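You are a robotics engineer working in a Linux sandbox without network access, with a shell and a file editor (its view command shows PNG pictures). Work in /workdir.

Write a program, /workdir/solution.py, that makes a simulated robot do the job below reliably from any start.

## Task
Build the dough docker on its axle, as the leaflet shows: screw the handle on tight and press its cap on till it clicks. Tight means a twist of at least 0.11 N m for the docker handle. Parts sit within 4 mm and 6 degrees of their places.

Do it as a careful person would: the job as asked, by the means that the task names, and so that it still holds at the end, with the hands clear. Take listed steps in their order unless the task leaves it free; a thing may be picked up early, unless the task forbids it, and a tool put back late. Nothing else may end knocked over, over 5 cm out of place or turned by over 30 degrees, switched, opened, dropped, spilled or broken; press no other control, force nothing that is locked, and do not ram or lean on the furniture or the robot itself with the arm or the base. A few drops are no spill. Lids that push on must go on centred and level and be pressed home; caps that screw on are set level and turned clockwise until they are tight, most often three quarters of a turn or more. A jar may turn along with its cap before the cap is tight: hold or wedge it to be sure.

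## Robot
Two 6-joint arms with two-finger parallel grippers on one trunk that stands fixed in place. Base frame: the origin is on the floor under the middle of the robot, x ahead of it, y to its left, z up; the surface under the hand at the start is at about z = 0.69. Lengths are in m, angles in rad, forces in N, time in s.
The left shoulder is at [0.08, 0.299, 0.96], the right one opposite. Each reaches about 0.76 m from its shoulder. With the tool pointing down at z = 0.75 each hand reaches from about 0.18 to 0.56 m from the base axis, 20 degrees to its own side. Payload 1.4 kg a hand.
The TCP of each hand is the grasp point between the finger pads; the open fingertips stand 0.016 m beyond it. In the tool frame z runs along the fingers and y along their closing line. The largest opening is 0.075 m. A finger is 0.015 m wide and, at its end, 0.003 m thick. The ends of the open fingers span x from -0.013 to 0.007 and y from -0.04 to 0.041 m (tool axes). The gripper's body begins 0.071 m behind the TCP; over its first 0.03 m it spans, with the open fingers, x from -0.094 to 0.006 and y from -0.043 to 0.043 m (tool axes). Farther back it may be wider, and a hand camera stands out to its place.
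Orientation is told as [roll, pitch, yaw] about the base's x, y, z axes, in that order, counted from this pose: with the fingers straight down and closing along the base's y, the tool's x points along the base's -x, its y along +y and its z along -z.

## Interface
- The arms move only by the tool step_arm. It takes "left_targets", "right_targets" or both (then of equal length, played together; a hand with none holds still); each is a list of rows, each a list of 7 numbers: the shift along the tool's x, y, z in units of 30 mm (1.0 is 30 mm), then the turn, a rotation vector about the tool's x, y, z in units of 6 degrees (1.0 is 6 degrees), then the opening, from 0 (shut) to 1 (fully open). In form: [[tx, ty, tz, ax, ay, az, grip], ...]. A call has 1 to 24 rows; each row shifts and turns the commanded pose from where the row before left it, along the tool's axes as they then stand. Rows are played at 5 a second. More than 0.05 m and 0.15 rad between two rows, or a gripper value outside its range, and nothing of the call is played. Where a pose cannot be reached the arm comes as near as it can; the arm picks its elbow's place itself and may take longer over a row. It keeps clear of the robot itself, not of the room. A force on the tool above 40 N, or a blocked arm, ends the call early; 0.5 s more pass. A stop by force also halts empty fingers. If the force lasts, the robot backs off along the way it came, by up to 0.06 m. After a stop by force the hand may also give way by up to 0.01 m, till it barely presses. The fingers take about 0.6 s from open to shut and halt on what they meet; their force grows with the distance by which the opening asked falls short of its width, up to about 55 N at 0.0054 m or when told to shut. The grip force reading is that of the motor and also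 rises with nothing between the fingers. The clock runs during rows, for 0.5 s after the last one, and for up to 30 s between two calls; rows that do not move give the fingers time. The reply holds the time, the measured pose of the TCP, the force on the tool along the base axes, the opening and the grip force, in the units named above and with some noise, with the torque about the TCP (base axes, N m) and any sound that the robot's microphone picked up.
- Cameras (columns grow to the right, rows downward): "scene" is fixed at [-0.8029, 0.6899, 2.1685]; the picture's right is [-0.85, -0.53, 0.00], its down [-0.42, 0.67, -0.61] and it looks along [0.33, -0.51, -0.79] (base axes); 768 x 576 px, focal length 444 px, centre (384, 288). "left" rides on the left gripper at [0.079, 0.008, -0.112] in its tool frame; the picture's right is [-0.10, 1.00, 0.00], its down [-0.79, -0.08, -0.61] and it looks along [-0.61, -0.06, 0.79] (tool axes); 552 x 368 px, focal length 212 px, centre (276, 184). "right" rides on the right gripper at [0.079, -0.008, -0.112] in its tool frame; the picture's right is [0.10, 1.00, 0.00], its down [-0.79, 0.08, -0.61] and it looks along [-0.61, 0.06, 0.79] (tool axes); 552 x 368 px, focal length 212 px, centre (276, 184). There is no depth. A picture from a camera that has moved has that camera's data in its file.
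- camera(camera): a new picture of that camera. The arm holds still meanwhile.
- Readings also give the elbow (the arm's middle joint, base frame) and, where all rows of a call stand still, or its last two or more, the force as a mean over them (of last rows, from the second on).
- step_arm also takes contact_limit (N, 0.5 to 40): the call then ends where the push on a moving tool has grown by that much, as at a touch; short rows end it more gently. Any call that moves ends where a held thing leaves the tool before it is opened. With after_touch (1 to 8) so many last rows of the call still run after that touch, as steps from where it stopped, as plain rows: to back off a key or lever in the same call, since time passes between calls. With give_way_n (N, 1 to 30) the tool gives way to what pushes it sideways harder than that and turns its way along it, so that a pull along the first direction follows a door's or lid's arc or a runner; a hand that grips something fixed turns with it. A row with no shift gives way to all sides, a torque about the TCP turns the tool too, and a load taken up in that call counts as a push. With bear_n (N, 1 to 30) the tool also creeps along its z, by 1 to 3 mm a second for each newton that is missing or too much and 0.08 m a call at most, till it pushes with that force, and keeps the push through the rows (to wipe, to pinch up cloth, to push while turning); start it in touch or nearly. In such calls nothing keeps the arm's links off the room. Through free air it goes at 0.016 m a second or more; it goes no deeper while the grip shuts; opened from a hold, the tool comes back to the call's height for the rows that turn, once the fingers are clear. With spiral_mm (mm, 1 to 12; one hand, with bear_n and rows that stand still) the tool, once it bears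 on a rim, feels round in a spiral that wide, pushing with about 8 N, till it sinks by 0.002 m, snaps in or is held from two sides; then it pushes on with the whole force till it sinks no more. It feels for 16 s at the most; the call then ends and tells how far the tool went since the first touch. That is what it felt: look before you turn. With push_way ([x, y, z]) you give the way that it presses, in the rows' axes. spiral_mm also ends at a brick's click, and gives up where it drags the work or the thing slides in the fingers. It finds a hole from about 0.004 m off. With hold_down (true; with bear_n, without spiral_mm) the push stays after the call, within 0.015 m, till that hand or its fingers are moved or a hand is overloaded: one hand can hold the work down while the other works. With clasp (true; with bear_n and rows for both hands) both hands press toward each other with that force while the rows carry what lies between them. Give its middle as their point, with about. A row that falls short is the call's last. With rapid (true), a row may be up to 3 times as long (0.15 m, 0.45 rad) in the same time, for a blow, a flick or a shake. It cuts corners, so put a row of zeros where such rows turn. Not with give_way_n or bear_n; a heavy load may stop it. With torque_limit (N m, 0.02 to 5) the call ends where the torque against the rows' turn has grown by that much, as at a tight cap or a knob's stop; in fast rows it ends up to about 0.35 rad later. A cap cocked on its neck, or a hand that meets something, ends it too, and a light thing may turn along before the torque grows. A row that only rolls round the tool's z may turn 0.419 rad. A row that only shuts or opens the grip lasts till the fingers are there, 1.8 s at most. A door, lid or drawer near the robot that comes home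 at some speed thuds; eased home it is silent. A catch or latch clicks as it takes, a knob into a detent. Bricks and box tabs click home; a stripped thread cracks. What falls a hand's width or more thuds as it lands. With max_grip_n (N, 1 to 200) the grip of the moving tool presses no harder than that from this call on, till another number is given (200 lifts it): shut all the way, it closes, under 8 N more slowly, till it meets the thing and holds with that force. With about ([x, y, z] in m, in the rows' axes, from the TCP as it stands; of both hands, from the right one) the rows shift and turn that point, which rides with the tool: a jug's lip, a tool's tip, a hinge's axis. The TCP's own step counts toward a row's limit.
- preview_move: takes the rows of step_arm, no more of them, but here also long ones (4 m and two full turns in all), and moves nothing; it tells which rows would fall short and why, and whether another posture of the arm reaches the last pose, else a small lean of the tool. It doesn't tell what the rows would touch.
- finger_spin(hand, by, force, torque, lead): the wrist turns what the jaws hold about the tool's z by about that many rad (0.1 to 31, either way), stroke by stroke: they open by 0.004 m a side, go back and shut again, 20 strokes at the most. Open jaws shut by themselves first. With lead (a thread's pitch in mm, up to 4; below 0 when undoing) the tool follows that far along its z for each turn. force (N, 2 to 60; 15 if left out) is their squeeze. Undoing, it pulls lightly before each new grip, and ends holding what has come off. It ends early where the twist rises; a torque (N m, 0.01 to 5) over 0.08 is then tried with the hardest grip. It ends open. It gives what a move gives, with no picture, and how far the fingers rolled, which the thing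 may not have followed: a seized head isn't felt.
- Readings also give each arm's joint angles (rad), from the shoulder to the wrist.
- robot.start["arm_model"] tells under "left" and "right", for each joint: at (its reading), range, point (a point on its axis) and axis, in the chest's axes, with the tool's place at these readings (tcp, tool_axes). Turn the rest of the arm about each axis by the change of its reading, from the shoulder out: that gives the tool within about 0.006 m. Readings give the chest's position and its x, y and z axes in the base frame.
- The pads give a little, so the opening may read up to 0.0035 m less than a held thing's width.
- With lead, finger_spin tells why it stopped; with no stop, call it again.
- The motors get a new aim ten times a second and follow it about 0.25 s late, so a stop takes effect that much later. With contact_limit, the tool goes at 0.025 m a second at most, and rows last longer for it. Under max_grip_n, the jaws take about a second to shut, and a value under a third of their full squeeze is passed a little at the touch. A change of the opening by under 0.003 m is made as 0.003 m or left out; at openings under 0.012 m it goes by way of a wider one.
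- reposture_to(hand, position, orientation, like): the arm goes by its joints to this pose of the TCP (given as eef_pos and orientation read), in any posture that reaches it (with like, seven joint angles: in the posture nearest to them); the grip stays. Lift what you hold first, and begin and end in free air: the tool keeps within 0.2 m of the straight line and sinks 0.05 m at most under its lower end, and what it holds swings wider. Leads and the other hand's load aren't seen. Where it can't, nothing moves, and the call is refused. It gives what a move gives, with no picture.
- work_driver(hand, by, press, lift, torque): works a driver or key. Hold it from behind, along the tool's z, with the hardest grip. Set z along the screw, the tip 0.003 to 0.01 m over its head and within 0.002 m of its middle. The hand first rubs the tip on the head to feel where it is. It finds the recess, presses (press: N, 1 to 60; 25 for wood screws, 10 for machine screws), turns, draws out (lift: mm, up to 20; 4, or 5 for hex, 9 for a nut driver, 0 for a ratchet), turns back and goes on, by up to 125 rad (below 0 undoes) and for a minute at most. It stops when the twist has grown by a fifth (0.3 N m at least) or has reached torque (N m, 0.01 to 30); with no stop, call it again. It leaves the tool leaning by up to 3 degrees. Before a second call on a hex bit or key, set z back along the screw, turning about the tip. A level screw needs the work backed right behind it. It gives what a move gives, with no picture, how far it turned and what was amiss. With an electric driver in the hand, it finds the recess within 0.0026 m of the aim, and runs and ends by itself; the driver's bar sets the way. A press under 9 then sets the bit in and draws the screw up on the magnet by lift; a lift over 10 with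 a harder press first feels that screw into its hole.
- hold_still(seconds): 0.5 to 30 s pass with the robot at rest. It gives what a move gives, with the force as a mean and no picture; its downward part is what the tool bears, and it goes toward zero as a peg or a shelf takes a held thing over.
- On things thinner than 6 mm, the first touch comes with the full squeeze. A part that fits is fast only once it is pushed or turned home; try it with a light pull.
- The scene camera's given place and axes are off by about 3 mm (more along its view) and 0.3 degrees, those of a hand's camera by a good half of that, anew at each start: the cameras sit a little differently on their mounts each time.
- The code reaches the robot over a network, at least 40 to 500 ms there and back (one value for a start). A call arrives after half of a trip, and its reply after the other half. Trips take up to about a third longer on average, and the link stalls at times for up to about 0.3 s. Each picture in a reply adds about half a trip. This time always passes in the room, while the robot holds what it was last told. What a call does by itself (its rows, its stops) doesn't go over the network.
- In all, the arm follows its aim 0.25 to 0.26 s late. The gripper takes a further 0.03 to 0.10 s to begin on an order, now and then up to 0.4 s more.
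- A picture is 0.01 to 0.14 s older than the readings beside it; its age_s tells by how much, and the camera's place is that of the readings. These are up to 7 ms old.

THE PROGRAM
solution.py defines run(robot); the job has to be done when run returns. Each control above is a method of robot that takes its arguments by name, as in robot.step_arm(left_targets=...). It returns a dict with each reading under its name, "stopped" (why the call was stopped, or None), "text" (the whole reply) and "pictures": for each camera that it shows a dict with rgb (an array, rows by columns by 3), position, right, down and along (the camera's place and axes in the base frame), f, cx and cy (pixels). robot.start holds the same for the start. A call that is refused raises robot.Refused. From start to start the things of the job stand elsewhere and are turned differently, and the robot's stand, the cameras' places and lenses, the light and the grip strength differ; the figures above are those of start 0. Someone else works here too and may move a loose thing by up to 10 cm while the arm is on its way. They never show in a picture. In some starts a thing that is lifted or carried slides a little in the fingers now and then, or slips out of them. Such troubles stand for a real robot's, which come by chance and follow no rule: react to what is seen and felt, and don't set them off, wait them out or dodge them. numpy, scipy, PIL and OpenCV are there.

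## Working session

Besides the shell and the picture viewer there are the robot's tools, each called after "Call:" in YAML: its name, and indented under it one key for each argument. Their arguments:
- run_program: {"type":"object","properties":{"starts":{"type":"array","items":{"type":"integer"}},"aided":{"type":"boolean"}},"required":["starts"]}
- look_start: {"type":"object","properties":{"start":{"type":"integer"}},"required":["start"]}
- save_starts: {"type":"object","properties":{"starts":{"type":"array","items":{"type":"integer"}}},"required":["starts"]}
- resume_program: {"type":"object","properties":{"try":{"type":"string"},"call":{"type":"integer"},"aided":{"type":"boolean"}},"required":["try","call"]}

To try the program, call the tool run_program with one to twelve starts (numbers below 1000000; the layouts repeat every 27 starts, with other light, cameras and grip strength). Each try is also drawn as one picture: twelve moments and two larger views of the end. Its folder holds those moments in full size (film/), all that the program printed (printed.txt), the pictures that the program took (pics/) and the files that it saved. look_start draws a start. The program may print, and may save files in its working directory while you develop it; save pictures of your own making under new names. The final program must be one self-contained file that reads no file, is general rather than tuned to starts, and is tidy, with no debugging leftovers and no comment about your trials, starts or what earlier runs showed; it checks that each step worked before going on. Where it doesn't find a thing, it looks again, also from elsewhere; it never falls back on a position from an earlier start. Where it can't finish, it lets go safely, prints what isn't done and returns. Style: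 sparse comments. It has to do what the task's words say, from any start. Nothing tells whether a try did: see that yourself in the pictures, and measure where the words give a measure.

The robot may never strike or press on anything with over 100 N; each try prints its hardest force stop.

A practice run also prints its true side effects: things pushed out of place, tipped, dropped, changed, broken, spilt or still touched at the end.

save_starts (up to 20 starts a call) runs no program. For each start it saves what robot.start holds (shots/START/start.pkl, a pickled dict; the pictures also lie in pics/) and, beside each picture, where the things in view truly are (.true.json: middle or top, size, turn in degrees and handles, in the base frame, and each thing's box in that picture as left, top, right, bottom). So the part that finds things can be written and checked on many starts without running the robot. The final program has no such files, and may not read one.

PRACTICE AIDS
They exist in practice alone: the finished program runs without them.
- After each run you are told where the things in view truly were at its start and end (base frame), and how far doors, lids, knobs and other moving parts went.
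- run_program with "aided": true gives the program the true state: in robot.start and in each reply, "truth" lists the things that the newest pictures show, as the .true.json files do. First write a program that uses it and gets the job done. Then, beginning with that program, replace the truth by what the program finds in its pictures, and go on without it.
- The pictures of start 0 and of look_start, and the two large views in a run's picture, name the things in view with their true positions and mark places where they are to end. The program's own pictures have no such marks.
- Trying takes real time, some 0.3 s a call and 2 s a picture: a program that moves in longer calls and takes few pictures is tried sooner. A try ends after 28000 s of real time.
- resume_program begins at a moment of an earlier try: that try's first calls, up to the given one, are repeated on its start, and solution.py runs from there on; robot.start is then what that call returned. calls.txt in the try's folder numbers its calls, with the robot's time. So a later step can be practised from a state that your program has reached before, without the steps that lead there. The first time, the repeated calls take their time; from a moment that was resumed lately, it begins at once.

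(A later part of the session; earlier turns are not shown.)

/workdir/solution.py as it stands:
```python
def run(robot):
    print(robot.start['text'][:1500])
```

Call:
resume_program:
  try: "039_start1004"
  call: 61
  aided: true

```text
start 1004: the program ran to its end; ended at 194 s after 0 calls; force stops 1, the hardest at 40 N; side effects: docker board is still touched; picture: runs/043_start1004/film.png
truly, at the start (base frame, m): end flange middle [0.304, 0.175, 0.706], turned -90.0 degrees; pin wheel middle [0.564, 0.284, 0.706], turned 18.0 degrees; spacer ring middle [0.519, 0.03, 0.706], turned -56.0 degrees; pin wheel middle [0.553, 0.4, 0.706], turned -122.0 degrees; spacer ring middle [0.509, -0.04, 0.706], turned -22.0 degrees; pin wheel middle [0.406, 0.462, 0.706], turned -53.0 degrees; spacer ring middle [0.524, -0.11, 0.706], turned 12.0 degrees; pin wheel middle [0.424, 0.236, 0.706], turned 5.0 degrees; spacer ring middle [0.373, 0.028, 0.706], turned 30.0 degrees; pin wheel middle [0.356, 0.367, 0.706], turned -155.0 degrees; spacer ring middle [0.429, -0.05, 0.706], turned 80.0 degrees; pin wheel middle [0.463, 0.552, 0.706], turned -168.0 degrees; spacer ring middle [0.444, -0.12, 0.706], turned 114.0 degrees; pin wheel middle [0.316, 0.253, 0.706], turned 74.0 degrees; end flange middle [0.304, 0.095, 0.706], turned 148.0 degrees; docker handle middle [0.484, -0.185, 0.737], turned -90.0 degrees
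truly, at the end (base frame, m): end flange middle [0.304, 0.175, 0.706], turned -90.0 degrees; pin wheel middle [0.564, 0.284, 0.706], turned 18.0 degrees; pin wheel middle [0.553, 0.4, 0.706], turned -122.0 degrees; spacer ring middle [0.509, -0.04, 0.706], turned -22.0 degrees; pin wheel middle [0.406, 0.462, 0.706], turned -53.0 degrees; spacer ring middle [0.524, -0.11, 0.706], turned 12.0 degrees; pin wheel middle [0.424, 0.236, 0.706], turned 5.0 degrees; spacer ring middle [0.373, 0.028, 0.706], turned 30.0 degrees; pin wheel middle [0.356, 0.367, 0.706], turned -155.0 degrees; spacer ring middle [0.429, -0.05, 0.706], turned 80.0 degrees; pin wheel middle [0.463, 0.552, 0.706], turned -168.0 degrees; spacer ring middle [0.444, -0.12, 0.706], turned 114.0 degrees; pin wheel middle [0.316, 0.253, 0.706], turned 74.0 degrees; end flange middle [0.304, 0.095, 0.706], turned 148.0 degrees; docker handle middle [0.484, -0.185, 0.737], turned -90.0 degrees; handle cap middle [0.476, 0.165, 0.708], turned 39.0 degrees
clock: 193.6
left_eef_pos: [0.4857, 0.1527, 0.715]
left_orientation: [0.028, 0.164, -0.609]
left_contact_force: [4.8, -2.6, 4.5]
left_ft_torque: [-0.13, 0.1, 0.03]
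left_width: 0.047
left_grip_force: 0.0
left_joint angles: [0.379, 1.438, 0.0, 0.572, 1.285, 1.635, -0.229]
left_elbow: [0.3221, 0.196, 0.9948]
right_eef_pos: [0.3025, -0.4354, 1.0536]
right_orientation: [-0.005, -0.419, -0.501]
right_contact_force: [-0.3, 0.1, 1.0]
right_ft_torque: [0.0, -0.02, -0.02]
right_width: 0.075
right_grip_force: 0.2
right_joint angles: [-0.506, -0.161, 0.0, 1.689, 1.194, 1.574, -0.005]
right_elbow: [0.0409, -0.2892, 1.2211]
left joints allow a turn about the tool's z of: [1.745, -2.269]
chest position: [-0.0, -0.0001, 0.9601]
chest axes: [[1.0, 0.0, 0.0], [0.0, 1.0, 0.0], [0.0, 0.0, 1.0]]
stops so far: 1, the hardest at 40 N
stopped in row 10 (left hand): the force on the tool passed its limit at 40 N (the readings are from after the stop); the commanded pose is now the measured one
```

```bash
cd /workdir/dev; ls -la; wc -l *.py; cat mkfinal.sh; cat mk.sh
```

```text
total 872
drwxr-xr-x 2 agent agent   4096 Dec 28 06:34 .
drwxr-xr-x 8 agent agent   4096 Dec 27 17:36 ..
-rw-r--r-- 1 agent agent  18911 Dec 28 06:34 core.py
-rw-r--r-- 1 agent agent  15539 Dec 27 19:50 core_v2.py
-rw-r--r-- 1 agent agent  16820 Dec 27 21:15 core_v3.py
-rw-r--r-- 1 agent agent  17409 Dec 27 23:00 core_v5.py
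-rw-r--r-- 1 agent agent  17832 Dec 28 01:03 core_v6.py
-rw-r--r-- 1 agent agent  18806 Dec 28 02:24 core_v7.py
-rw-r--r-- 1 agent agent    906 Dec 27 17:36 crops.py
-rw-r--r-- 1 agent agent    809 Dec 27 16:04 e1.py
-rw-r--r-- 1 agent agent   1300 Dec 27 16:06 e2.py
-rw-r--r-- 1 agent agent   1858 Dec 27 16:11 e3.py
-rw-r--r-- 1 agent agent   1324 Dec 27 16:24 e4.py
-rw-r--r-- 1 agent agent 101595 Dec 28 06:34 final_v9.py
-rw-r--r-- 1 agent agent   2534 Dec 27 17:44 harness.py
-rw-r--r-- 1 agent agent  51652 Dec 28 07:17 job.py
-rw-r--r-- 1 agent agent  29365 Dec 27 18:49 job_v1.py
-rw-r--r-- 1 agent agent  32674 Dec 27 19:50 job_v2.py
-rw-r--r-- 1 agent agent  33331 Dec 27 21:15 job_v3.py
-rw-r--r-- 1 agent agent  38103 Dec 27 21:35 job_v4.py
-rw-r--r-- 1 agent agent  41759 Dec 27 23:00 job_v5.py
-rw-r--r-- 1 agent agent  46030 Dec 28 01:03 job_v6.py
-rw-r--r-- 1 agent agent  46730 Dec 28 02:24 job_v7.py
-rw-r--r-- 1 agent agent  49878 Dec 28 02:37 job_v8.py
-rw-r--r-- 1 agent agent  51407 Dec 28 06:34 job_v9.py
-rw-r--r-- 1 agent agent   3362 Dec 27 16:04 lib0.py
-rw-r--r-- 1 agent agent   9958 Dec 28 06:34 map.py
-rw-r--r-- 1 agent agent   9841 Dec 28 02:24 map_v7.py
-rwxr-xr-x 1 agent agent    139 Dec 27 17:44 mk.sh
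-rwxr-xr-x 1 agent agent    150 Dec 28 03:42 mkfinal.sh
-rw-r--r-- 1 agent agent    738 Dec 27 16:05 mont.py
-rw-r--r-- 1 agent agent    924 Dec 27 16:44 pics.py
-rw-r--r-- 1 agent agent   1550 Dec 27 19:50 rec.py
-rw-r--r-- 1 agent agent   1789 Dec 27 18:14 replay.py
-rw-r--r-- 1 agent agent   7377 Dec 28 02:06 room.py
-rw-r--r-- 1 agent agent   6396 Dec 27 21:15 room_v3.py
-rw-r--r-- 1 agent agent   6844 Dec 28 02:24 solid.py
-rw-r--r-- 1 agent agent   6635 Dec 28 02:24 solid_v7.py
-rwxr-xr-x 1 agent agent    262 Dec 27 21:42 sum.sh
-rw-r--r-- 1 agent agent  12183 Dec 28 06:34 vis.py
-rw-r--r-- 1 agent agent   5042 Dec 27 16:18 vis0.py
-rw-r--r-- 1 agent agent  10143 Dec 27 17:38 vis1.py
-rw-r--r-- 1 agent agent  12043 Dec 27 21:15 vis_v3.py
-rw-r--r-- 1 agent agent   7134 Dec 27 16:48 x1.py
-rw-r--r-- 1 agent agent    753 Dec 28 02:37 x10.py
-rw-r--r-- 1 agent agent   6525 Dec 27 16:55 x1b.py
-rw-r--r-- 1 agent agent   1242 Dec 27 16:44 x2.py
-rw-r--r-- 1 agent agent   5887 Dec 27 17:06 x3.py
-rw-r--r-- 1 agent agent   2308 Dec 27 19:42 x4.py
-rw-r--r-- 1 agent agent   1376 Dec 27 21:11 x5.py
-rw-r--r-- 1 agent agent   1458 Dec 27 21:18 x6.py
-rw-r--r-- 1 agent agent   1007 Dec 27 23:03 x7.py
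-rw-r--r-- 1 agent agent   1302 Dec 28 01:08 x8.py
-rw-r--r-- 1 agent agent   2976 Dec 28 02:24 x9.py
   401 core.py
   345 core_v2.py
   369 core_v3.py
   382 core_v5.py
   388 core_v6.py
   400 core_v7.py
    17 crops.py
    21 e1.py
    28 e2.py
    43 e3.py
    29 e4.py
  2064 final_v9.py
    47 harness.py
  1000 job.py
   603 job_v1.py
   661 job_v2.py
   672 job_v3.py
   754 job_v4.py
   812 job_v5.py
   901 job_v6.py
   914 job_v7.py
   964 job_v8.py
   998 job_v9.py
    68 lib0.py
   226 map.py
   220 map_v7.py
    17 mont.py
    15 pics.py
    30 rec.py
    34 replay.py
   144 room.py
   124 room_v3.py
   118 solid.py
   117 solid_v7.py
   242 vis.py
    95 vis0.py
   201 vis1.py
   240 vis_v3.py
   132 x1.py
    16 x10.py
   117 x1b.py
    25 x2.py
    95 x3.py
    40 x4.py
    28 x5.py
    31 x6.py
    25 x7.py
    28 x8.py
    57 x9.py
 15298 total
#!/bin/bash
cd /workdir/dev; cat core.py map.py vis.py solid.py room.py job.py | grep -v '#D$' > ../solution.py; python3 -m py_compile ../solution.py
#!/bin/bash
cd /workdir/dev; cat core.py map.py vis.py solid.py room.py rec.py "$@" > ../solution.py; python3 -m py_compile ../solution.py
```

```bash
cd /workdir/dev; cat core.py
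```

```text
"""Build the dough docker: thread flanges, wheels and spacers on the axle, screw the handle on, press the cap home."""
import itertools
from collections import Counter
from contextlib import suppress
from functools import cached_property

import cv2
import numpy as np
from scipy.spatial.transform import Rotation

# Height of the board's top, and half its depth and length.
BOARD, BOARD_HALF = 0.702, np.array([0.19, 0.42])
# Heights of the block's top, the axle's collar, its shoulder and its tip.
BLOCK, COLLAR, SHOULDER, TIP = BOARD + np.array([0.045, 0.0725, 0.205, 0.217])
UP = np.array([0.0, 0.0, 1.0])
DOWN = np.diag([-1.0, 1.0, -1.0])
OPENING, TOUCH, BUMP = 0.075, 4.0, 10.0


class Trouble(Exception):
    """A step did not work."""


class Dropped(Trouble):
    """The held thing is gone."""

    def __init__(self, kind, place):
        super().__init__(f'the {kind} slipped out of the fingers')
        self.kind, self.place = kind, place


def rot(v):
    return cv2.Rodrigues(np.asarray(v, float))[0]


def turn_of(R):
    return Rotation.from_matrix(R).as_rotvec()


def cross(a, b):
    return a[..., [1, 2, 0]] * b[..., [2, 0, 1]] - a[..., [2, 0, 1]] * b[..., [1, 2, 0]]


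def norm(v):
    return np.linalg.norm(v, axis=-1)


def wrap(angle, period=2 * np.pi):
    return (angle + period / 2) % period - period / 2


def heading(yaw):
    return np.array([np.cos(yaw), np.sin(yaw), 0.0])


def bearing(arm, p):
    return np.arctan2(*(p - arm.base)[1::-1])


def tool(yaw, lean, roll=0.0):
    """Tool axes with the fingers leaning toward the heading; without roll their closing line is level."""
    return rot([0, 0, yaw]) @ rot([roll, 0, 0]) @ rot([0, -lean, 0]) @ DOWN


def camera_axes(shot):
    u, _, v = np.linalg.svd(np.array([shot['right'], shot['down'], shot['along']]).T)
    return u @ v


class Arm:
    """One arm: its kinematics, a learnt model of where the hand truly is, and moves that lead the joints' friction."""

    JOINTS = [0, 1, 3, 4, 5, 6]
    # A sliding joint trails its command by FRICTION and by STRAIN for each N m of load, give or take SCATTER.
    FRICTION = np.array([5.2, 4.5, 8.7, 14.5, 12, 12.8]) * 1e-3
    STRAIN = np.array([0, 2.5, 1.25, 0, 0, 0]) * 1e-3
    SAG = np.array([0, -0.3, -0.7, -1, 0, 0]) * 1e-3
    SCATTER = np.array([3, 3.8, 5.3, 5.5, 3.8, 4]) * 1e-3
    DRIFT = np.diag(np.repeat([5e-5, 1.2e-4], 3) ** 2)
    BACKLASH = np.array([-2.2, -1.2, 0, -0.8, -2.7, -3.3]) * 1e-3
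    LEVERS = np.array([1, 1, 1, 0.2, 0.2, 0.2])
    TERMS = 54

    def __init__(self, robot, side):
        self.robot, self.side = robot, side
        start = robot.start
        model = start['arm_model'][side]
        chest, origin = np.array(start['chest axes']).T, np.array(start['chest position'])
        self.zero = np.array(model['at'])[self.JOINTS]
        self.limits = np.array(model['range'])[self.JOINTS]
        self.points = np.array(model['point'])[self.JOINTS] @ chest.T + origin
        axes = np.array(model['axis'])[self.JOINTS] @ chest.T
        self.axes = axes / norm(axes)[:, None]
        self.tcp = chest @ np.array(model['tcp']) + origin
        self.tcp_axes = rot(turn_of(chest @ np.array(model['tool_axes']).T))
        shot = start['pictures'][side]
        self.eye = (np.array(shot['position']) - self.tcp) @ self.tcp_axes
        self.eye_axes = self.tcp_axes.T @ camera_axes(shot)
        self.base = self.points[0]
        self.theta, self.middle, self.bite = np.zeros(self.TERMS), 0.0, 0.0007
        self.q, self.play = self.zero.copy(), np.zeros(6)
        self.grip, self.held, self.covered, self.clicks, self.upset = 1.0, None, [None], 0, set()
        self.read(start)
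        self.restart(0.005)
        self.trace = []  #D

    def restart(self, spread=0.02):
        """Take the command to be about where the arm is."""
        self.anchor, _, J, _ = self.chain(self.q)
        self.aim, self.doubt = self.q, J @ J.T * spread ** 2

    def chain(self, q):
        """Tool pose, Jacobian and joint places for the readings q."""
        R, t = np.eye(3), np.zeros(3)
        points, axes = np.empty((6, 3)), np.empty((6, 3))
        for i in range(6):
            points[i], axes[i] = R @ self.points[i] + t, R @ self.axes[i]
            R = R @ rot(self.axes[i] * (q[i] - self.zero[i]))
            t = points[i] - R @ self.points[i]
        p = R @ self.tcp + t
        return p, R @ self.tcp_axes, np.vstack([cross(axes, p - points).T, axes.T]), points

    @staticmethod
    def load(p, R, J, P):
        """The torque of the arm's weight on each joint."""
        masses = np.array([1.0, 1.0, 0.4, 0.35, 0.6])
        centres = np.array([(P[1] + P[2]) / 2, (P[2] + P[3]) / 2, P[4], P[5], p + R @ [-0.04, 0, -0.09]])
        arms = np.triu(np.ones((6, 6)))[:, 1:, None] * (centres - P[:, None])
        return 9.81 * (J[3:].T * cross(masses @ arms, -UP)).sum(1)

    def lead(self, q, way):
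        """How far the command lies ahead of joints that slide this way."""
        load = self.load(*self.chain(q))
        return way * (self.FRICTION + self.STRAIN * np.abs(load)) + self.SAG * load

    def model(self, q, play=0.0):
        """True tool pose, Jacobian, true camera pose and that pose's change with each learnt term."""
        load = self.load(*self.chain(q))
        swing = q - [0, 0.7, 1.4, 0.8, 1.57, 0]
        terms = np.array([np.full(6, 0.04), 0.01 * load, 0.002 * play * np.ones(6), 0.015 * swing, 0.01 * swing ** 2])
        p, R, J, P = self.chain(q + self.BACKLASH * play + (terms * self.theta[:30].reshape(5, 6)).sum(0))
        links = np.array([P[2] - P[1], P[3] - P[2], p - P[3]])
        eye, eye_axes = p + R @ self.eye, R @ self.eye_axes
        shifts = np.vstack([0.008 * np.eye(3), 0.003 * R.T, 0.007 * links])
        turns = np.vstack([0.012 * np.eye(3), 0.012 * R.T, 0.03 * links])
        pivots = np.vstack([[P[0]] * 3, [p] * 3, P[1:4]])
        body = np.vstack([np.hstack([shifts, 0 * shifts]), np.hstack([cross(turns, p - pivots), turns])]).T
        spin = 0.003 * eye_axes.T
        mount = np.vstack([np.hstack([0.0015 * eye_axes.T, 0 * spin]), np.hstack([cross(spin, p - eye), spin])]).T
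        twist = body @ self.theta[30:48]
        p, R = p + twist[:3], rot(twist[3:]) @ R
        eye_axes = R @ self.eye_axes
        eye = p + R @ self.eye + 0.0015 * eye_axes @ self.theta[48:51]
        eye_axes = eye_axes @ rot(0.003 * self.theta[51:])
        return p + self.middle * R[:, 1], R, J, eye, eye_axes, np.hstack([J * row for row in terms] + [body, mount])

    def pose(self):
        return self.model(self.q, self.play)[:2]

    def place_of(self, point):
        p, R = self.pose()
        return p + R @ point

    def yaw(self):
        R = self.pose()[1]
        return np.arctan2(-R[0, 1], R[1, 1])

    def invert(self, p, R, q, forward, margin):
        q = np.array(q, float)
        low, high = self.limits[:, 0] + margin, self.limits[:, 1] - margin
        low[2] = 0.35
        for _ in range(25):
            at, axes, J = forward(q)[:3]
            error = self.LEVERS * np.r_[p - at, cv2.Rodrigues(R @ axes.T)[0].ravel()]
            if norm(error) < 2e-5:
                break
            J = J * self.LEVERS[:, None]
            step = J.T @ np.linalg.solve(J @ J.T + 2e-5 * np.eye(6), error)
            moved = np.clip(q + step * min(1, 0.5 / np.abs(step).max()), low, high)
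            if np.abs(moved - q).max() < 2e-5:
                break
            q = moved
        return q, norm(error)

    def solve(self, p, R, seed=None):
        """Readings that truly put the hand at this pose, or None."""
        if seed is None:
            out = p - self.base
            seed = np.array([np.arctan2(out[1], out[0]) * self.axes[0, 2], 0.7, 1.4, 0.8, 1.57, 0])
            seed, miss = self.invert(p, R, seed, self.chain, 0.0)
            if miss > 0.02:
                return None
        q, miss = self.invert(p, R, seed, self.model, 0.04)
        return q if miss < 3e-4 and q[2] > 0.42 else None

    def ease(self, q):
        """How far a posture is from a stretched elbow and from the joints' limits, scaled like a clearance."""
        if q is None:
            return -1.0
        return min(0.08 * (q[2] - 0.5), 0.2 * (np.min([q - self.limits[:, 0], self.limits[:, 1] - q]) - 0.05))

    def blend(self, p, R):
        """The coarse joint readings, refined by a reading of the tool's pose."""
        at, axes, J, _ = self.chain(self.joints)
        J = J * self.LEVERS[:, None]
        return self.joints + np.linalg.solve(J.T @ J + 0.02 * np.eye(6), J.T @ (self.LEVERS * np.r_[p - at, turn_of(R @ axes.T)]))

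    def read(self, reply):
        side = self.side
        self.joints = np.array(reply[side + '_joint angles'])[self.JOINTS]
        q = self.blend(reply[side + '_eef_pos'], Rotation.from_euler('xyz', reply[side + '_orientation']).as_matrix() @ DOWN)
        self.play = np.clip(self.play + (q - self.q) / 0.003, -1, 1)
        self.q, self.reply = q, reply
        self.width = reply[side + '_width']
        self.force = np.array(reply[side + '_contact_force'])
        self.torque = np.array(reply[side + '_ft_torque'])  #D

    def rows(self, aims, grip):
        """step_arm rows that take the commanded pose through these joint aims."""
        rows, last = [], self.aim
        p, R = self.chain(last)[:2]
        for aim in aims:
            at, axes = self.chain(aim)[:2]
            parts = int(max(norm(at - p) / 0.04, norm(turn_of(R.T @ axes)) / 0.13)) + 1
            for k in range(1, parts + 1):
                at, axes = self.chain(last + (aim - last) * k / parts)[:2]
                rows.append([*map(float, (at - p) @ R / 0.03), *map(float, turn_of(R.T @ axes) / np.radians(6)), grip])
                p, R = at, axes
            last = aim
        return rows

    def send(self, rows, **options):
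        for first in range(0, len(rows), 24):
            try:
                self.read(self.robot.step_arm(**{self.side + '_targets': rows[first:first + 24]}, **options))
            except self.robot.Refused as refusal:
                raise Trouble(f'a move was refused ({refusal})') from None
            self.clicks += any('heard' in line and ('snap' in line or 'click' in line) for line in self.reply['text'].splitlines())
            stopped = self.reply['stopped'] or 'out of reach' in self.reply['text']
            if stopped:
                self.restart()
            if self.held and self.width < 0.6 * WIDTHS[self.held.kind]:
                kind, self.held = self.held.kind, None
                self.upset.add(kind)
                raise Dropped(kind, self.pose()[0])
            if stopped:
                return False
        return True

    def follow(self, path, rest=3, idle=0.0, pressing=False, **options):
        """Take the readings along a joint path; the command runs ahead of each joint by its friction."""
        aims, last, turned, way = [], self.q, self.q, np.full(6, idle)
        for q in path:
            ahead = np.where(np.abs(q - last) > 3e-4, np.sign(q - last), way)
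            turned, way = np.where(ahead * way < 0, last, turned), ahead
            if not aims:
                start = last + self.lead(last, way)
                aims += [(self.aim + start) / 2, start] * bool(((start - self.aim) * way).max() > 0.006)
            aims.append(q + self.lead(q, way))
            last = q
        rows, self.aim = self.rows(aims + aims[-1:] * rest, self.grip), aims[-1]
        if not self.send(rows, **options):
            return False
        moved = self.q - turned
        self.learn(np.sign(moved) * (np.abs(moved) > 0.004) * (not pressing and self.force[2] < TOUCH), len(rows))
        return True

    def learn(self, way, rows):
        """Joints that have slid lie at the edge of their friction, which tells how far the commanded pose has drifted."""
        p, _, J, _ = self.chain(self.aim)
        carry, by_joint, slid = np.eye(6), np.linalg.inv(J), way != 0
        carry[:3, 3:] = cross(np.eye(3), p - self.anchor).T
        doubt, H = carry @ self.doubt @ carry.T + rows * self.DRIFT, by_joint[slid]
        gain = doubt @ H.T @ np.linalg.inv(H @ doubt @ H.T + np.diag(self.SCATTER[slid] ** 2))
        self.error = np.where(slid, self.aim - self.q - self.lead(self.q, way), np.nan)  #D
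        self.aim = self.aim - by_joint @ gain @ (self.aim - self.q - self.lead(self.q, way))[slid]
        self.anchor, self.doubt = p, doubt - gain @ H @ doubt

    def line(self, p, R, step=0.008, seed=None):
        """Joint path along the straight line from the present true pose, or None."""
        q = self.q if seed is None else seed
        at, axes = self.model(q)[:2]
        turn = turn_of(R @ axes.T)
        count = int(max(norm(p - at) / step, norm(turn) / (5 * step))) + 1
        path = []
        for k in np.arange(1, count + 1) / count:
            q = self.solve(at + k * (p - at), rot(k * turn) @ axes, q)
            if q is None:
                return None
            path.append(q)
        return path

    def glide(self, p, R, step=0.008, **options):
        path = self.line(p, R, step)
        if path is None:
            raise Trouble('a place is out of reach')
        return self.follow(path, **options)

    def move(self, p, R, step=0.008):
        """Go straight to a pose in free air."""
        for _ in range(3):
            if not self.glide(p, R, step) or norm(self.force) > BUMP:
                raise Trouble('the hand was stopped')
            if norm(self.pose()[0] - p) < 0.008:
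                break
        if norm(self.pose()[0] - p) > 0.02:
            raise Trouble('the hand falls short')

    def rates(self, point, q):
        """Where a point of the tool is, and how it moves with each joint."""
        p, R, J = self.model(q, self.play)[:3]
        return p + R @ point, J[:3] + cross(J[3:].T, R @ point).T

    def sweep(self, q):
        """How far the fingers go ahead, to their left and up for each unit that the shoulder lifts them."""
        _, R, J, _ = self.chain(q)
        return J[:3, 1] @ rot([0, 0, np.arctan2(-R[0, 1], R[1, 1])]) / J[2, 1]

    def nudge(self, *steps, **options):
        """Turn waist, shoulder and elbow by these small steps, one after the other."""
        path = [self.q]
        for step in filter(np.any, steps):
            path += list(path[-1] + np.linspace(0, np.r_[step, 0, 0, 0], int(np.abs(step).max() / 0.008) + 2)[1:])
        if not self.follow(path[1:], rest=1, **options):
            raise Trouble('the hand was stopped')

    def centre(self, point, aim, above=0.0, within=0.001):
        """Set waist and elbow so that the shoulder swings a point of the tool through the aim, and wait so far above it."""
        kick = np.zeros(3)
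        for _ in range(12):
            before, step = self.q, np.zeros(3)
            for _ in range(3):
                at, J = self.rates(point, before + np.r_[step, 0, 0, 0])
                step += np.linalg.solve(J[:, :3], aim - at)
            levers = norm((J[:2, :3] - np.outer(J[:2, 1] / J[2, 1], J[2, :3])).T)
            self.trace.append('(%.1f %.1f %.1f)' % (*(1e3 * step * levers)[::2], 1e3 * (self.place_of(point) - aim)[2]))  #D
            step *= np.abs(step) * levers > within * np.array([0.8, 1, 1])
            low = aim[2] + above - self.place_of(point)[2] - J[2, 2] * step[2]
            step[1] = low / J[2, 1] * (not -0.002 - 0.3 * above < low < 0.0015)
            if not step.any():
                break
            stride = step + kick * (kick * step > 0)
            self.nudge(*[stride * [0, 1, 0], stride * [1, 0, 1]][::1 if low > 0 else -1])
            kick = ((self.q - before)[:3] * np.sign(step) < 0.002) * (kick + 0.003 * np.sign(step)) * (step != 0)

    def sink(self, point, z, via=None):
        """Lower a point of the tool by the shoulder, the wrist braced; False where it comes to bear above z."""
        start, lag, skid, limit = self.q, np.zeros(3), 0.0, 0.009 + 0.3 * self.lead(self.q, 1)[1]
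        for _ in range(25):
            (at, J), before = self.rates(point, self.q), self.q
            if at[2] < z:
                return True
            if lag[1] > limit or skid > 0.001 or J[2, 3:] @ (before - start)[3:] > 0.0006:
                break
            step = np.array([0, np.clip((z - at[2]) / J[2, 1], lag[1] + 0.005, limit + 0.006), 0])
            if via is not None:
                # The shoulder's swing draws the point in; down to via the elbow makes up for that.
                want = np.linalg.solve(J[:, :3], np.r_[via[:2], max(via[2], at[2] - 0.002)] - at)
                step[1:] = lag[1] + max(want[1], 0.006), min(want[2] + lag[2], -0.0005) * (want[2] < -0.002)
            self.nudge(step, idle=-0.5 * np.sign(J[2]) * [0, 0, 1, 1, 0, 0], pressing=True)
            lag = np.where(step != 0, np.maximum(step + (before - self.q)[:3], [0, 0, -1]), lag)
            moved = self.place_of(point) - at
            skid += (moved[2] > -0.0005 and not step[2]) * max(moved @ heading(bearing(self, at)), 0)
            self.trace.append('%.1f/%.0f,%.0f/%.1f/[%.1f]' % (1e3 * (self.place_of(point)[2] - z), *1e3 * lag[1:], self.force[2], 1e3 * (self.place_of(point) - (at if via is None else via)) @ heading(bearing(self, at))))  #D
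        return False

    def lower(self, point, aim, above, within, steep=True):
        """Bring a point of the tool down through the aim from so far above it; False where it comes to bear."""
        sweep, via = self.sweep(self.q), None
        self.trace.append('slant %.2f drift %.2f' % (norm(sweep[:2]), sweep[1]))  #D
        if steep and (norm(sweep[:2]) > 1 or abs(sweep[1]) * above > 0.004):
            via = aim + 0.0015 * rot([0, 0, self.yaw()]) @ sweep / norm(sweep[:2])
            self.centre(point, np.r_[via[:2], aim[2] + above], 0.0, within)
        else:
            self.centre(point, aim, above, within)
        return self.sink(point, aim[2] - 0.007, via)

    def fingertip(self):
        """The lowest corner of the fingers, in the tool's frame."""
        corners = np.vstack([(Picture.FINGER[:3] + [0, self.width / 2, 0]) * [1, sign, 1] for sign in (-1, 1)])
        return corners[np.argmin(corners @ self.pose()[1][2])]

    def push(self, force):
        """Press straight down with this force, then ease off."""
        for newtons in (force, 1):
            way = [float(x) for x in -self.pose()[1][2]]
            self.send([[0.0] * 6 + [self.grip]] * 8, bear_n=newtons, push_way=way)
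        self.restart()

    def jaws(self, width, **options):
        self.grip = float(np.clip(width / OPENING, 0, 1))
        self.send([[0.0] * 6 + [self.grip]] * 2, **options)

    def release(self, width):
        self.held = None
        self.jaws(width)

    def shoot(self):
        shot = self.robot.camera(camera=self.side)['pictures'][self.side]
        R = camera_axes(shot) @ self.eye_axes.T
        return Picture(shot, self, self.blend(shot['position'] - R @ self.eye, R))
```

```bash
cd /workdir/dev; sed -n 1,420p job.py
```

```text
STACK = ['flange'] + ['wheel', 'spacer'] * 6 + ['wheel', 'flange']
# Opening that the fingers read round each thing, and where it lies between them.
WIDTHS = {'wheel': 0.0328, 'flange': 0.0385, 'spacer': 0.0248, 'cap': 0.0245, 'handle': 0.0253}
PINCH, CLASP = np.array([0.0005, 0, 0.0135]), np.array([-0.004, 0, 0.0])
PERIODS = {'wheel': PIN_PITCH, 'handle': np.pi / 2, 'mounted': np.pi / 2}
SEATED, CROWN = TIP - 0.007, SHOULDER + 0.07
FINGERTIPS, TWIST = np.array([0.003, 0, 0.017]), 0.18
# How far off the axis a thing rests on its rim.
RIMS = {'flange': 0.011, 'handle': 0.0075, 'cap': 0.0045}
LIFT = 0.055 * UP
ROOMY, SNUG, TIGHT, BARELY = 0.016, 0.011, 0.007, 0.003


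def half(kind):
    return 0.035 if kind == 'handle' else SHAPES[kind][2] / 2


def radius_of(kind):
    return 0.018 if kind == 'handle' else reach_of(kind)


def opening(kind):
    return {'wheel': 0.0405, 'cap': 0.047, 'handle': 0.052}.get(kind) or WIDTHS[kind] + 0.013


def grip_point(kind, on_side=False):
    return CLASP if kind == 'handle' and not on_side else PINCH


def snap(kind, yaw, spin):
    """The nearest yaw at which the fingers meet a wheel between its pins, or the handle on its flats."""
    if kind not in PERIODS:
        return yaw
    return yaw + wrap(spin + (kind == 'wheel') * PIN_PITCH / 2 - yaw, PERIODS[kind])


def hook(mark, way):
    """Where the shut fingertips go, from a thing's middle, to move it this way: behind it, or at its bore's back edge."""
    way, normal = way / norm(way), mark.up[:, 2]
    if mark.on_side:
        return -0.022 * way + 0.45 * radius_of(mark.kind) * UP
    if mark.kind == 'cap':
        return -0.026 * way - 0.001 * UP
    return half(mark.kind) * normal - (0.002 if normal[2] > 0.99 else 0.004) * (way - normal * (way @ normal))


class Held:
    """A thing in the fingers: its middle and axes in the tool's frame, with its x along the hand's heading."""

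    def __init__(self, kind, p, axes):
        self.kind, self.p, self.axes, self.first, self.upturned = kind, p, axes, None, False

    def balls(self):
        ends = (-0.02, 0.02) if self.kind == 'handle' else (0.0,)
        return np.array([[*(self.p + z * self.axes[:, 2]), radius_of(self.kind)] for z in ends])

    def hull(self):
        return self.p + circle(radius_of(self.kind) + 0.003, (-half(self.kind) - 0.002, half(self.kind) + 0.002)) @ self.axes.T

    def lean(self):
        return np.arctan2(-self.axes[0, 2], -self.axes[2, 2])

    def safe_lean(self):
        return np.clip(self.lean(), *((-0.8, 0.85) if self.kind == 'handle' else (-0.65, 0.72)))

    def carry(self, p, yaw):
        """The tool pose that holds the thing level at p, as far as the hand can lean."""
        R = rot([0, 0, yaw]) @ self.axes.T @ rot([0, self.lean() - self.safe_lean(), 0])
        return p - R @ self.p, R


class Eyes:
    """Finds the things and keeps the map of them up to date."""

    # Each view: bearing, reach and height of the hand, then its turn and lean.
    SURVEY = [(-0.85, 0.3, 1.0, -0.2, 0.2), (-0.8, 0.4, 1.0, 0.5, 0.45), (-0.4, 0.33, 0.99, -0.6, 0.35),
              (-0.45, 0.36, 0.99, 0.4, 0.4), (-0.3, 0.25, 0.98, -0.3, 0.05), (0.1, 0.36, 0.99, 0.4, 0.4), (0.35, 0.27, 1.0, 0, 0.15)]

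    def __init__(self, arms, room):
        self.arms, self.room, self.map = arms, room, Map(arms)
        self.tip, self.top, self.last = None, COLLAR, None

    def axis(self, z):
        return np.r_[self.tip.p[:2], z]

    def tumbled(self, kind):
        return any(kind in arm.upset for arm in self.arms)

    def solid(self, picture, mark, turning=False):
        shown = picture.shows(mark.p) and norm(mark.p - picture.p) < 0.5
        for reach in (0.008, 0.025)[:shown * (1 if mark.hits else 2)]:
            find = Outline(picture, mark.kind, mark.p, mark.up, reach, mark.spin, turning)
            self.note('   solid', mark.kind, find.misfit, find.uv - picture.pixels(mark.p))  #D
            if find.misfit < (0.5 if mark.kind in PERIODS else 0.42):
                return [find]
        return []

    def look(self, arm, target=None, most=6):
        """Take a picture, fit the map to it and return what it shows of each mark."""
        picture = arm.shoot()
        finds, block = [], self.room.block
        if arm.held:
            self.inspect(arm, picture)
            picture.hide(picture.tcp + arm.held.hull() @ picture.tool.T)
        if self.tip:
            finds += self.solid(picture, self.tip, self.tip is target)
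            if self.tip.kind == 'mounted':
                picture.hide(self.axis(0) + circle(0.02, (SHOULDER, CROWN + 0.012)))
            if self.top > COLLAR:
                picture.hide(self.axis(0) + circle(PIN_RADIUS + 0.003, (COLLAR - 0.002, self.top + 0.002)))
            finds += self.solid(picture, block)
            picture.hide(self.axis(0) + circle(0.008, (BLOCK, TIP + 0.002)))
            picture.hide(block.p + square(0.039, 0.001, (0.001, -0.043)) @ rot([0, 0, block.spin]).T)
        for mark in self.map.marks:
            if mark.here and (mark.kind == 'handle' or mark.on_side):
                finds += self.solid(picture, mark, mark is target)
                if mark.kind in SHAPES:
                    picture.hide(mark.p + circle(radius_of(mark.kind), (-0.015, 0.015)))
        parts, aimed = find_parts(picture, most, target.p if target else None), None
        if target and target.kind in SHAPES and not target.on_side:
            find = Find(picture, target.kind, target.p, target.up, reach=0.009)
            rivals = [f for f in parts if norm(f.p - find.p) < 0.02]
            self.note('   target', find.misfit, find.misfit < 5 and (find.plausible(0.88), find.uv - picture.pixels(target.p)))  #D
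            exact = find.misfit < 0.62 and norm(find.p - target.p) < 0.002
            if exact or find.plausible(0.88 if rivals else 1.0, expected=not rivals):
                parts, aimed = [find] + [f for f in parts if f not in rivals], find
        finds += [f for f in parts if self.tip or f.misfit < 0.64]
        pairs, shown = self.map.match(picture, finds), {}
        for i, find in enumerate(finds):
            if i not in pairs and find is aimed and find.misfit < 0.7:
                shown[target], target.spin = find, find.spin
                self.note('   unmatched target')  #D
            elif i not in pairs and find in parts and find.misfit < 0.64 and not self.stray(find):
                pairs[i] = self.map.add(find.kind, find.p)
                self.note('   new', find.kind, find.p, find.misfit)  #D
        for i, mark in pairs.items():
            shown[mark] = finds[i]
            self.map.record(picture, mark, finds[i])
        before = arm.pose()  #D
        self.map.keep(picture)
        if self.tip and norm(arm.pose()[0] - before[0]) > 0.004: self.note('JUMP', (arm.pose()[0] - before[0]) * 1e3, turn_of(arm.pose()[1] @ before[1].T), [m.kind for m, _, _ in picture.seen], picture.error)  #D
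        for old in self.map.pictures[:-3] if self.tip else ():
            old.forget()
        self.note('look', arm.side, len(finds), len(pairs), picture.error.std() if pairs else '')  #D
        return shown

    def stray(self, find):
        """Whether a find is more likely a dark patch beyond the board."""
        return bool(self.tip) and self.room.inland(find.p) < (0.015 if find.kind == 'cap' else -0.005)

    def inspect(self, arm, picture):
        """Measure how the thing lies in the fingers now."""
        held, p, R = arm.held, picture.tcp, picture.tool
        if held.upturned or held.kind == 'cap' and norm(p + R @ held.p - self.axis(CROWN)) < 0.025:
            return
        if held.kind == 'handle':
            start, axes = held.first or (held.p, held.axes)
            for reach in (0.02, 0.035):
                find = Outline(picture, 'handle', p + R @ start, R @ axes, reach, hinge=R[:, 1])
                if find.misfit < 0.48:
                    break
        else:
            find = Find(picture, held.kind, p + R @ held.p, R @ held.axes, spin=PIN_PITCH / 2)
        self.note('   held', find.misfit, ((find.p - p) @ R - held.p) @ held.axes * 1e3, turn_of(held.axes.T @ R.T @ find.up)[1], find.spin, 'w', arm.width, self.truth(find.p))  #D
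        if find.misfit > 0.93:
            return
        held.p, held.axes = (find.p - p) @ R, R.T @ find.up
        if held.kind == 'wheel':
            held.axes = held.axes @ rot([0, 0, wrap(find.spin - PIN_PITCH / 2, PIN_PITCH)])
        held.first = held.first or (held.p, held.axes)
        if held.kind in STACK and find.misfit < 0.85:
            # A held part lies midway between the fingers, which tells where they are before the camera.
            held.p[1] /= 2
            arm.middle += held.p[1]
            self.note('   middle', arm.side, arm.middle * 1e3)  #D
            picture.place()

    def stacked(self, arm, kind):
        """Whether this part now lies on top of the stack."""
        picture, top = arm.shoot(), self.top + 2 * half(kind)
        if 'spacer' in (kind, self.last):
            face, side = circle(0.009, [0], 24), circle(0.0125, [-0.003], 24)
            centre, rings = (self.axis(top), [face, side]) if kind == 'spacer' else (self.axis(self.top), [face])
            blue = max(np.mean(picture.warmth_at(centre + r[r @ (picture.p - self.axis(top)) > 0]) < BLUE) for r in rings)
            self.note('stacked', kind, blue, self.truth(self.axis(top - half(kind))))  #D
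            return (blue > 0.4) == (kind == 'spacer')
        picture.hide(self.axis(0) + circle(0.0055, (top, TIP)))
        find = Find(picture, kind, self.axis(top - half(kind)), reach=0.003)
        self.note('stacked', kind, find.misfit, (find.p - self.tip.p)[:2] * 1e3, self.truth(self.axis(top - half(kind))))  #D
        return find.misfit < 0.88 and norm((find.p - self.tip.p)[:2]) < 0.005

    def mounted(self, arm, bottom):
        """Whether the handle stands on the axle; from now on it marks the axis."""
        old = self.tip
        self.tip = self.map.add('mounted', self.axis(bottom + 0.035), (0.003, 0.003, 0.001))
        old.here = False
        if self.tip in self.look(arm, self.tip):
            self.room.posts['axle'] = (self.tip.p, 0.018, CROWN + 0.005)
            return True
        self.tip.here, self.tip, old.here = False, old, True
        return False

    def survey(self):
        first = len(self.map.pictures)
        skew = np.random.default_rng(first).uniform(-0.25, 0.25) if first else 0.0
        for arm in self.arms:
            self.room.travel(arm, np.r_[arm.q[0], Room.TUCKED, 1.57, 0])
            self.room.park(arm)
        for arm, side in zip(self.arms, (1, -1)):
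            for way, out, z, turn, lean in self.SURVEY:
                q = arm.solve(np.r_[(arm.base + out * heading(side * way + skew))[:2], z], tool(side * (way + turn), lean))
                if q is not None:
                    self.room.travel(arm, q)
                    self.look(arm, most=40)
            self.room.park(arm)
        self.map.adjust(2)
        pictures = self.map.pictures[first:]
        block = self.locate(pictures, 'block', *scan(pictures, 'rod', BLOCK, circle(0.03, [0], 6)))
        self.tip = block and self.locate(pictures, 'tip', np.r_[block.p[:2], TIP], 1.0)
        if not self.tip:
            raise Trouble('the axle was not found')
        self.room.block = block
        self.room.posts['axle'] = (self.tip.p, 0.012, TIP)
        for mark in filter(self.stray, self.map.marks):
            mark.here = False
        self.find_handle(pictures)

    def locate(self, pictures, kind, p, score, up=np.eye(3), spin=0.0):
        """A new mark for a solid, if the pictures agree on it."""
        finds = [(picture, Outline(picture, kind, p, up, 0.008, spin, kind != 'tip'))
                 for picture in pictures if score > 0.05 and picture.shows(p) and norm(p - picture.p) < 0.55]
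        self.note('locate', kind, p, score, [(round(float(f.misfit), 2), *map(float, (f.p - p)[:2].round(3))) for _, f in finds])  #D
        finds = [(picture, f) for picture, f in finds if f.misfit < (0.5 if kind == 'handle' and up is not ON_SIDE else 0.43)]
        if len(finds) < 2:
            return None
        mark = self.map.add(kind, p)
        for picture, find in finds:
            self.map.record(picture, mark, find)
        mark.up, mark.spin = up, spin + np.angle(sum(np.exp(4j * (f.spin - spin)) for _, f in finds)) / 4
        self.map.adjust(3)
        return mark

    def taken(self):
        return [(m.p, 0.06 if m.kind == 'block' else 0.022) for m in self.map.marks if m.here]

    def find_handle(self, pictures):
        best = scan(pictures, 'handle', BOARD + 0.035, np.outer([-0.025, 0, 0.02], UP), self.taken())
        mark = self.locate(pictures, 'handle', *best)
        if mark:
            self.room.posts['handle'] = (mark.p, 0.018, BOARD + 0.07)

    def find_on_side(self, pictures, kind):
        """Mark a part that stands on its rim, or the handle where it lies; its metal foot tells which way round."""
        high, tries = WIDTHS[kind] / 2, []
        for spin in np.arange(12 if kind == 'handle' else 6) * np.pi / 6:
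            plain = 0.9 * high * UP - 0.033 * heading(spin) * (kind == 'handle')
            axes = rot([0, 0, spin]) @ ON_SIDE
            p, score = scan(pictures, kind, BOARD + high, circle(0.05, [-high], 12), self.taken(), axes, plain)
            tries.append((p, score * (self.room.inland(p) > 0), ON_SIDE, spin))
        mark = self.locate(pictures, kind, *max(tries, key=lambda t: t[1]))
        if mark: self.note('   on side', kind, mark.p, np.degrees(mark.spin), self.truth(mark.p))  #D
        if mark and kind == 'handle':
            self.room.posts['handle'] = (mark.p, 0.037, BOARD + 2 * high)

    def hollow(self, p):
        """Whether the last picture shows the recess of a cap that lies at p."""
        picture = self.map.pictures[-1]
        inner, outer = [np.median(picture.colour_at(p + circle(radius, [half('cap')]))) + 3 for radius in (0.003, 0.0102)]
        self.note('   hollow', inner, outer, self.truth(p))  #D
        return inner < 0.77 * outer

    def find_tipped(self, picture):
        """Mark a wheel that hangs over the board's rim, if the picture shows one."""
        block, best = self.room.block, (0.64, None)
        for k in range(4):
            out, along = heading(block.spin + k * np.pi / 2), heading(block.spin + (k + 1) * np.pi / 2)
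            (depth, length), up = np.roll(BOARD_HALF, k), rot(0.43 * along)
            for p in np.r_[block.p[:2], BOARD + 0.001] + (depth + 0.01) * out + np.outer(np.arange(-length, length, 0.024), along):
                distance = norm(picture.p - p)
                facing = (picture.p - p) @ up[:, 2] > 0.1 * distance
                if picture.shows(p) and distance < 0.36 and facing and self.room.fixed(p[None]) > 0.025:
                    find = Find(picture, 'wheel', p, up, reach=0.013)
                    if find.plausible(0.82) and abs(find.p[2] - p[2]) < 0.008 and all(
                            norm(m.p - find.p) > 0.03 for m in self.map.marks if m.here):
                        cost = find.misfit - 0.3 * np.log(find.colour.sum() / find.ground.sum())
                        best = min(best, (cost, find), key=lambda b: b[0])
        if best[1]:
            self.note('   tipped', best[0], best[1].p, self.truth(best[1].p))  #D
            p = np.r_[best[1].p[:2], np.clip(best[1].p[2] + 0.001, BOARD - 0.005, BOARD + 0.003)]
            self.map.add('wheel', p, (0.006, 0.006, 0.002)).up = best[1].up

    def view(self, arm, p, turn=0.0):
        """Look at a place from near by, if this arm can."""
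        for distance, lean, aside in itertools.product((0.25, 0.35), (0.15, 0.3, 0.45, 0.6), (turn, turn + 0.5, turn - 0.5)):
            yaw = bearing(arm, p) + aside
            R = tool(yaw, lean)
            q = arm.solve(p - distance * tool(yaw, lean + 0.3)[:, 2] - R @ arm.eye, R)
            if arm.ease(q) > ROOMY and q[0] < 1.1 and self.room.clearance(arm, q, but=['arm']) > 0.025:
                self.room.park(self.arms[arm is self.arms[0]])
                self.room.travel(arm, q)
                self.look(arm, most=40)
                return True
        return False

    def search(self, kind, count, near, thorough=False):
        """Look round, beginning near this place, until the map holds so many of a kind; False if it never does."""
        block, first = self.room.block, len(self.map.pictures)
        places = [np.r_[block.p[:2], BOARD] + rot([0, 0, block.spin]) @ [x, y, 0]
                  for x in (-0.1, 0.13) for y in (-0.35, -0.14, 0.14, 0.35)]
        places = [np.r_[near[:2], BOARD]] + sorted(places, key=lambda p: norm(p - near))
        for p, turn in [*itertools.product(places, (0.4, -0.4)), *itertools.product(places, (1.1, -1.1) * thorough)]:
            if len(self.map.of(kind)) >= count:
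                break
            self.note('search', kind, p)  #D
            if not any(self.view(arm, p, turn) for arm in sorted(self.arms, key=lambda a: norm(p - a.base))):
                continue
            pictures = self.map.pictures[first:][-3:]
            if kind == 'handle':
                self.find_handle(pictures)
            if kind == 'wheel' and len(self.map.of(kind)) < count:
                self.find_tipped(pictures[-1])
            elif len(self.map.of(kind)) < count and (thorough or self.tumbled(kind)):
                self.find_on_side(pictures, kind)
        return len(self.map.of(kind)) >= count

    def forget(self, mark):
        mark.here = False
        self.room.posts.pop(mark.kind, None)


class Job:
    """The steps of the leaflet. The left hand builds; either hand brings things within its reach."""

    def __init__(self, robot):
        self.left, self.right = self.arms = [Arm(robot, 'left'), Arm(robot, 'right')]
        self.room = Room(self.arms)
        self.eyes = Eyes(self.arms, self.room)
        self.map, self.staged, self.lost = self.eyes.map, None, []
        self.misses, self.shortfall, self.turned, self.clicks = [], 0.07, 0.0, 0
        self.todo = [f'thread a {kind}' for kind in STACK] + ['set the handle on', 'tighten it', 'press the cap on']
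        self.due = Counter(['handle', 'cap'] + STACK)
        self.note = self.eyes.note = robot.note  #D
        self.eyes.truth = self.truth = robot.truth_near  #D

    def trace(self, arm, what):  #D
        self.note(what, ' '.join(arm.trace)); arm.trace = []  #D
  #D
    def leeway(self, arm, mark, R, tips=None):
        """How much room the open hand has round a thing, or the shut hand with its tips so far from it, and straight up."""
        kind, shut = mark.kind, tips is not None
        p, width = (mark.p + tips - R @ FINGERTIPS, 0.001) if shut else (mark.p - R @ grip_point(kind, mark.on_side), opening(kind))
        low = arm.solve(p, R)
        high = None if low is None else arm.solve(p + LIFT, R, low)
        if high is None:
            return -1.0
        but = ['arm', 'handle'] if kind == 'handle' else ['arm']
        (gap, heights), (upper, _) = [self.room.gaps(arm, q, width, but) for q in (low, high)]
        balls = hand_balls(width)
        gap, centres = np.minimum(gap, upper), p + balls[:, :3] @ R.T
        for other in self.map.marks:
            if other.here and other is not mark and other.kind in SHAPES:
                apart = outside(norm(centres[:, :2] - other.p[:2]) - reach_of(other.kind), centres[:, 2] - BOARD - 0.012)
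                gap[:len(balls)] = np.minimum(gap[:len(balls)], apart - balls[:, 3] + 0.004)
        gap[:6] += 0.008
        top = mark.p + half(kind) * UP
        sight = self.room.fixed(top + np.outer(np.linspace(0.3, 1, 14) ** 2, p + R @ arm.eye + 0.02 * shut * UP - top), ['handle'])
        sweep = arm.sweep(low)
        gap = min(gap.min(), heights[6:len(balls)].min() + 0.008, sight.min() + 0.007, arm.ease(low), arm.ease(high),
                  max(0.027 - 0.012 * abs(sweep[1]), 0.012), 0.022)
        if kind == 'wheel' and not shut:
            gap = min(gap, max(0.0645 - 0.05 * norm(sweep[:2]), 0.008))
        misses = sum(a is arm and norm(at - mark.p) < 0.02 and norm(turn_of(axes.T @ R)) < 0.3 for a, at, axes in self.misses)
        return gap * 0.7 ** misses if gap > 0 else gap

    def stance(self, arm, mark, lean):
        """The most room for taking a thing at this lean, and the yaw that gives it."""
        best, ahead = (-1.0, None), bearing(arm, mark.p)
        if norm((mark.p - arm.base)[:2]) < 0.55 + 0.15 * lean:
            yaws = [round(snap(mark.kind, ahead + 0.16 * k, mark.spin), 4) for k in sorted(range(-12, 13), key=abs)]
            for yaw in dict.fromkeys(yaws):
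                if not mark.on_side or np.cos(yaw - mark.spin) * np.sign(lean) < -0.9:
                    best = max(best, (self.leeway(arm, mark, tool(yaw, lean)), yaw), key=lambda b: b[0])
                if best[0] > 0.02:
                    break
        return best

    def grips(self, mark):
        """The arms and leans with which a thing may be taken, the handiest first; a steep lean lets the hand turn it up."""
        left, right, lean = self.left, self.right, self.lean_for(mark.kind)
        if mark.upturned or mark.on_side and mark.kind == 'handle':
            return [(arm, lean) for lean in ((0.7,) if mark.upturned else (0.7, -0.65, 0.6, -0.55)) for arm in self.arms]
        options = [(left, lean), (left, lean + 0.1), (right, 0.35), (left, 0.3), (right, 0.5), (left, 0.6), (right, 0.25),
                   (right, 0.6), (left, 0.7), (right, 0.7)]
        if mark.kind != 'wheel':
            options += [(arm, back) for back in (0.15, 0.0, -0.25, -0.45, -0.6) for arm in self.arms]
        return options if mark.up[2, 2] > 0.99 else []

    def plan(self, mark):
        """The room there is for taking a thing, and with which arm, yaw and lean."""
        best = (-1.0,)
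        for arm, lean in self.grips(mark):
            gap, yaw = self.stance(arm, mark, lean)
            best = max(best, (gap, arm, yaw, lean), key=lambda b: b[0])
            if gap > ROOMY:
                break
        self.note('plan', mark.kind, mark.p, best[0], best[1:] and (best[1].side, *map(float, best[2:])))  #D
        return best

    def over_axle(self, held):
        """A yaw at which the left hand can do its work on the axle with this grip, or None."""
        arm, eyes = self.left, self.eyes
        if not 0.2 < held.lean() < 0.72:
            return None
        ahead = bearing(arm, eyes.tip.p)
        if held.kind == 'handle':
            yaws = ahead + np.pi / 4 + np.array([0, -0.15, 0.15, -0.3])
            turns, heights = (0.15, -0.8, -1.75), (TIP + 0.06, TIP + 0.02)
        else:
```

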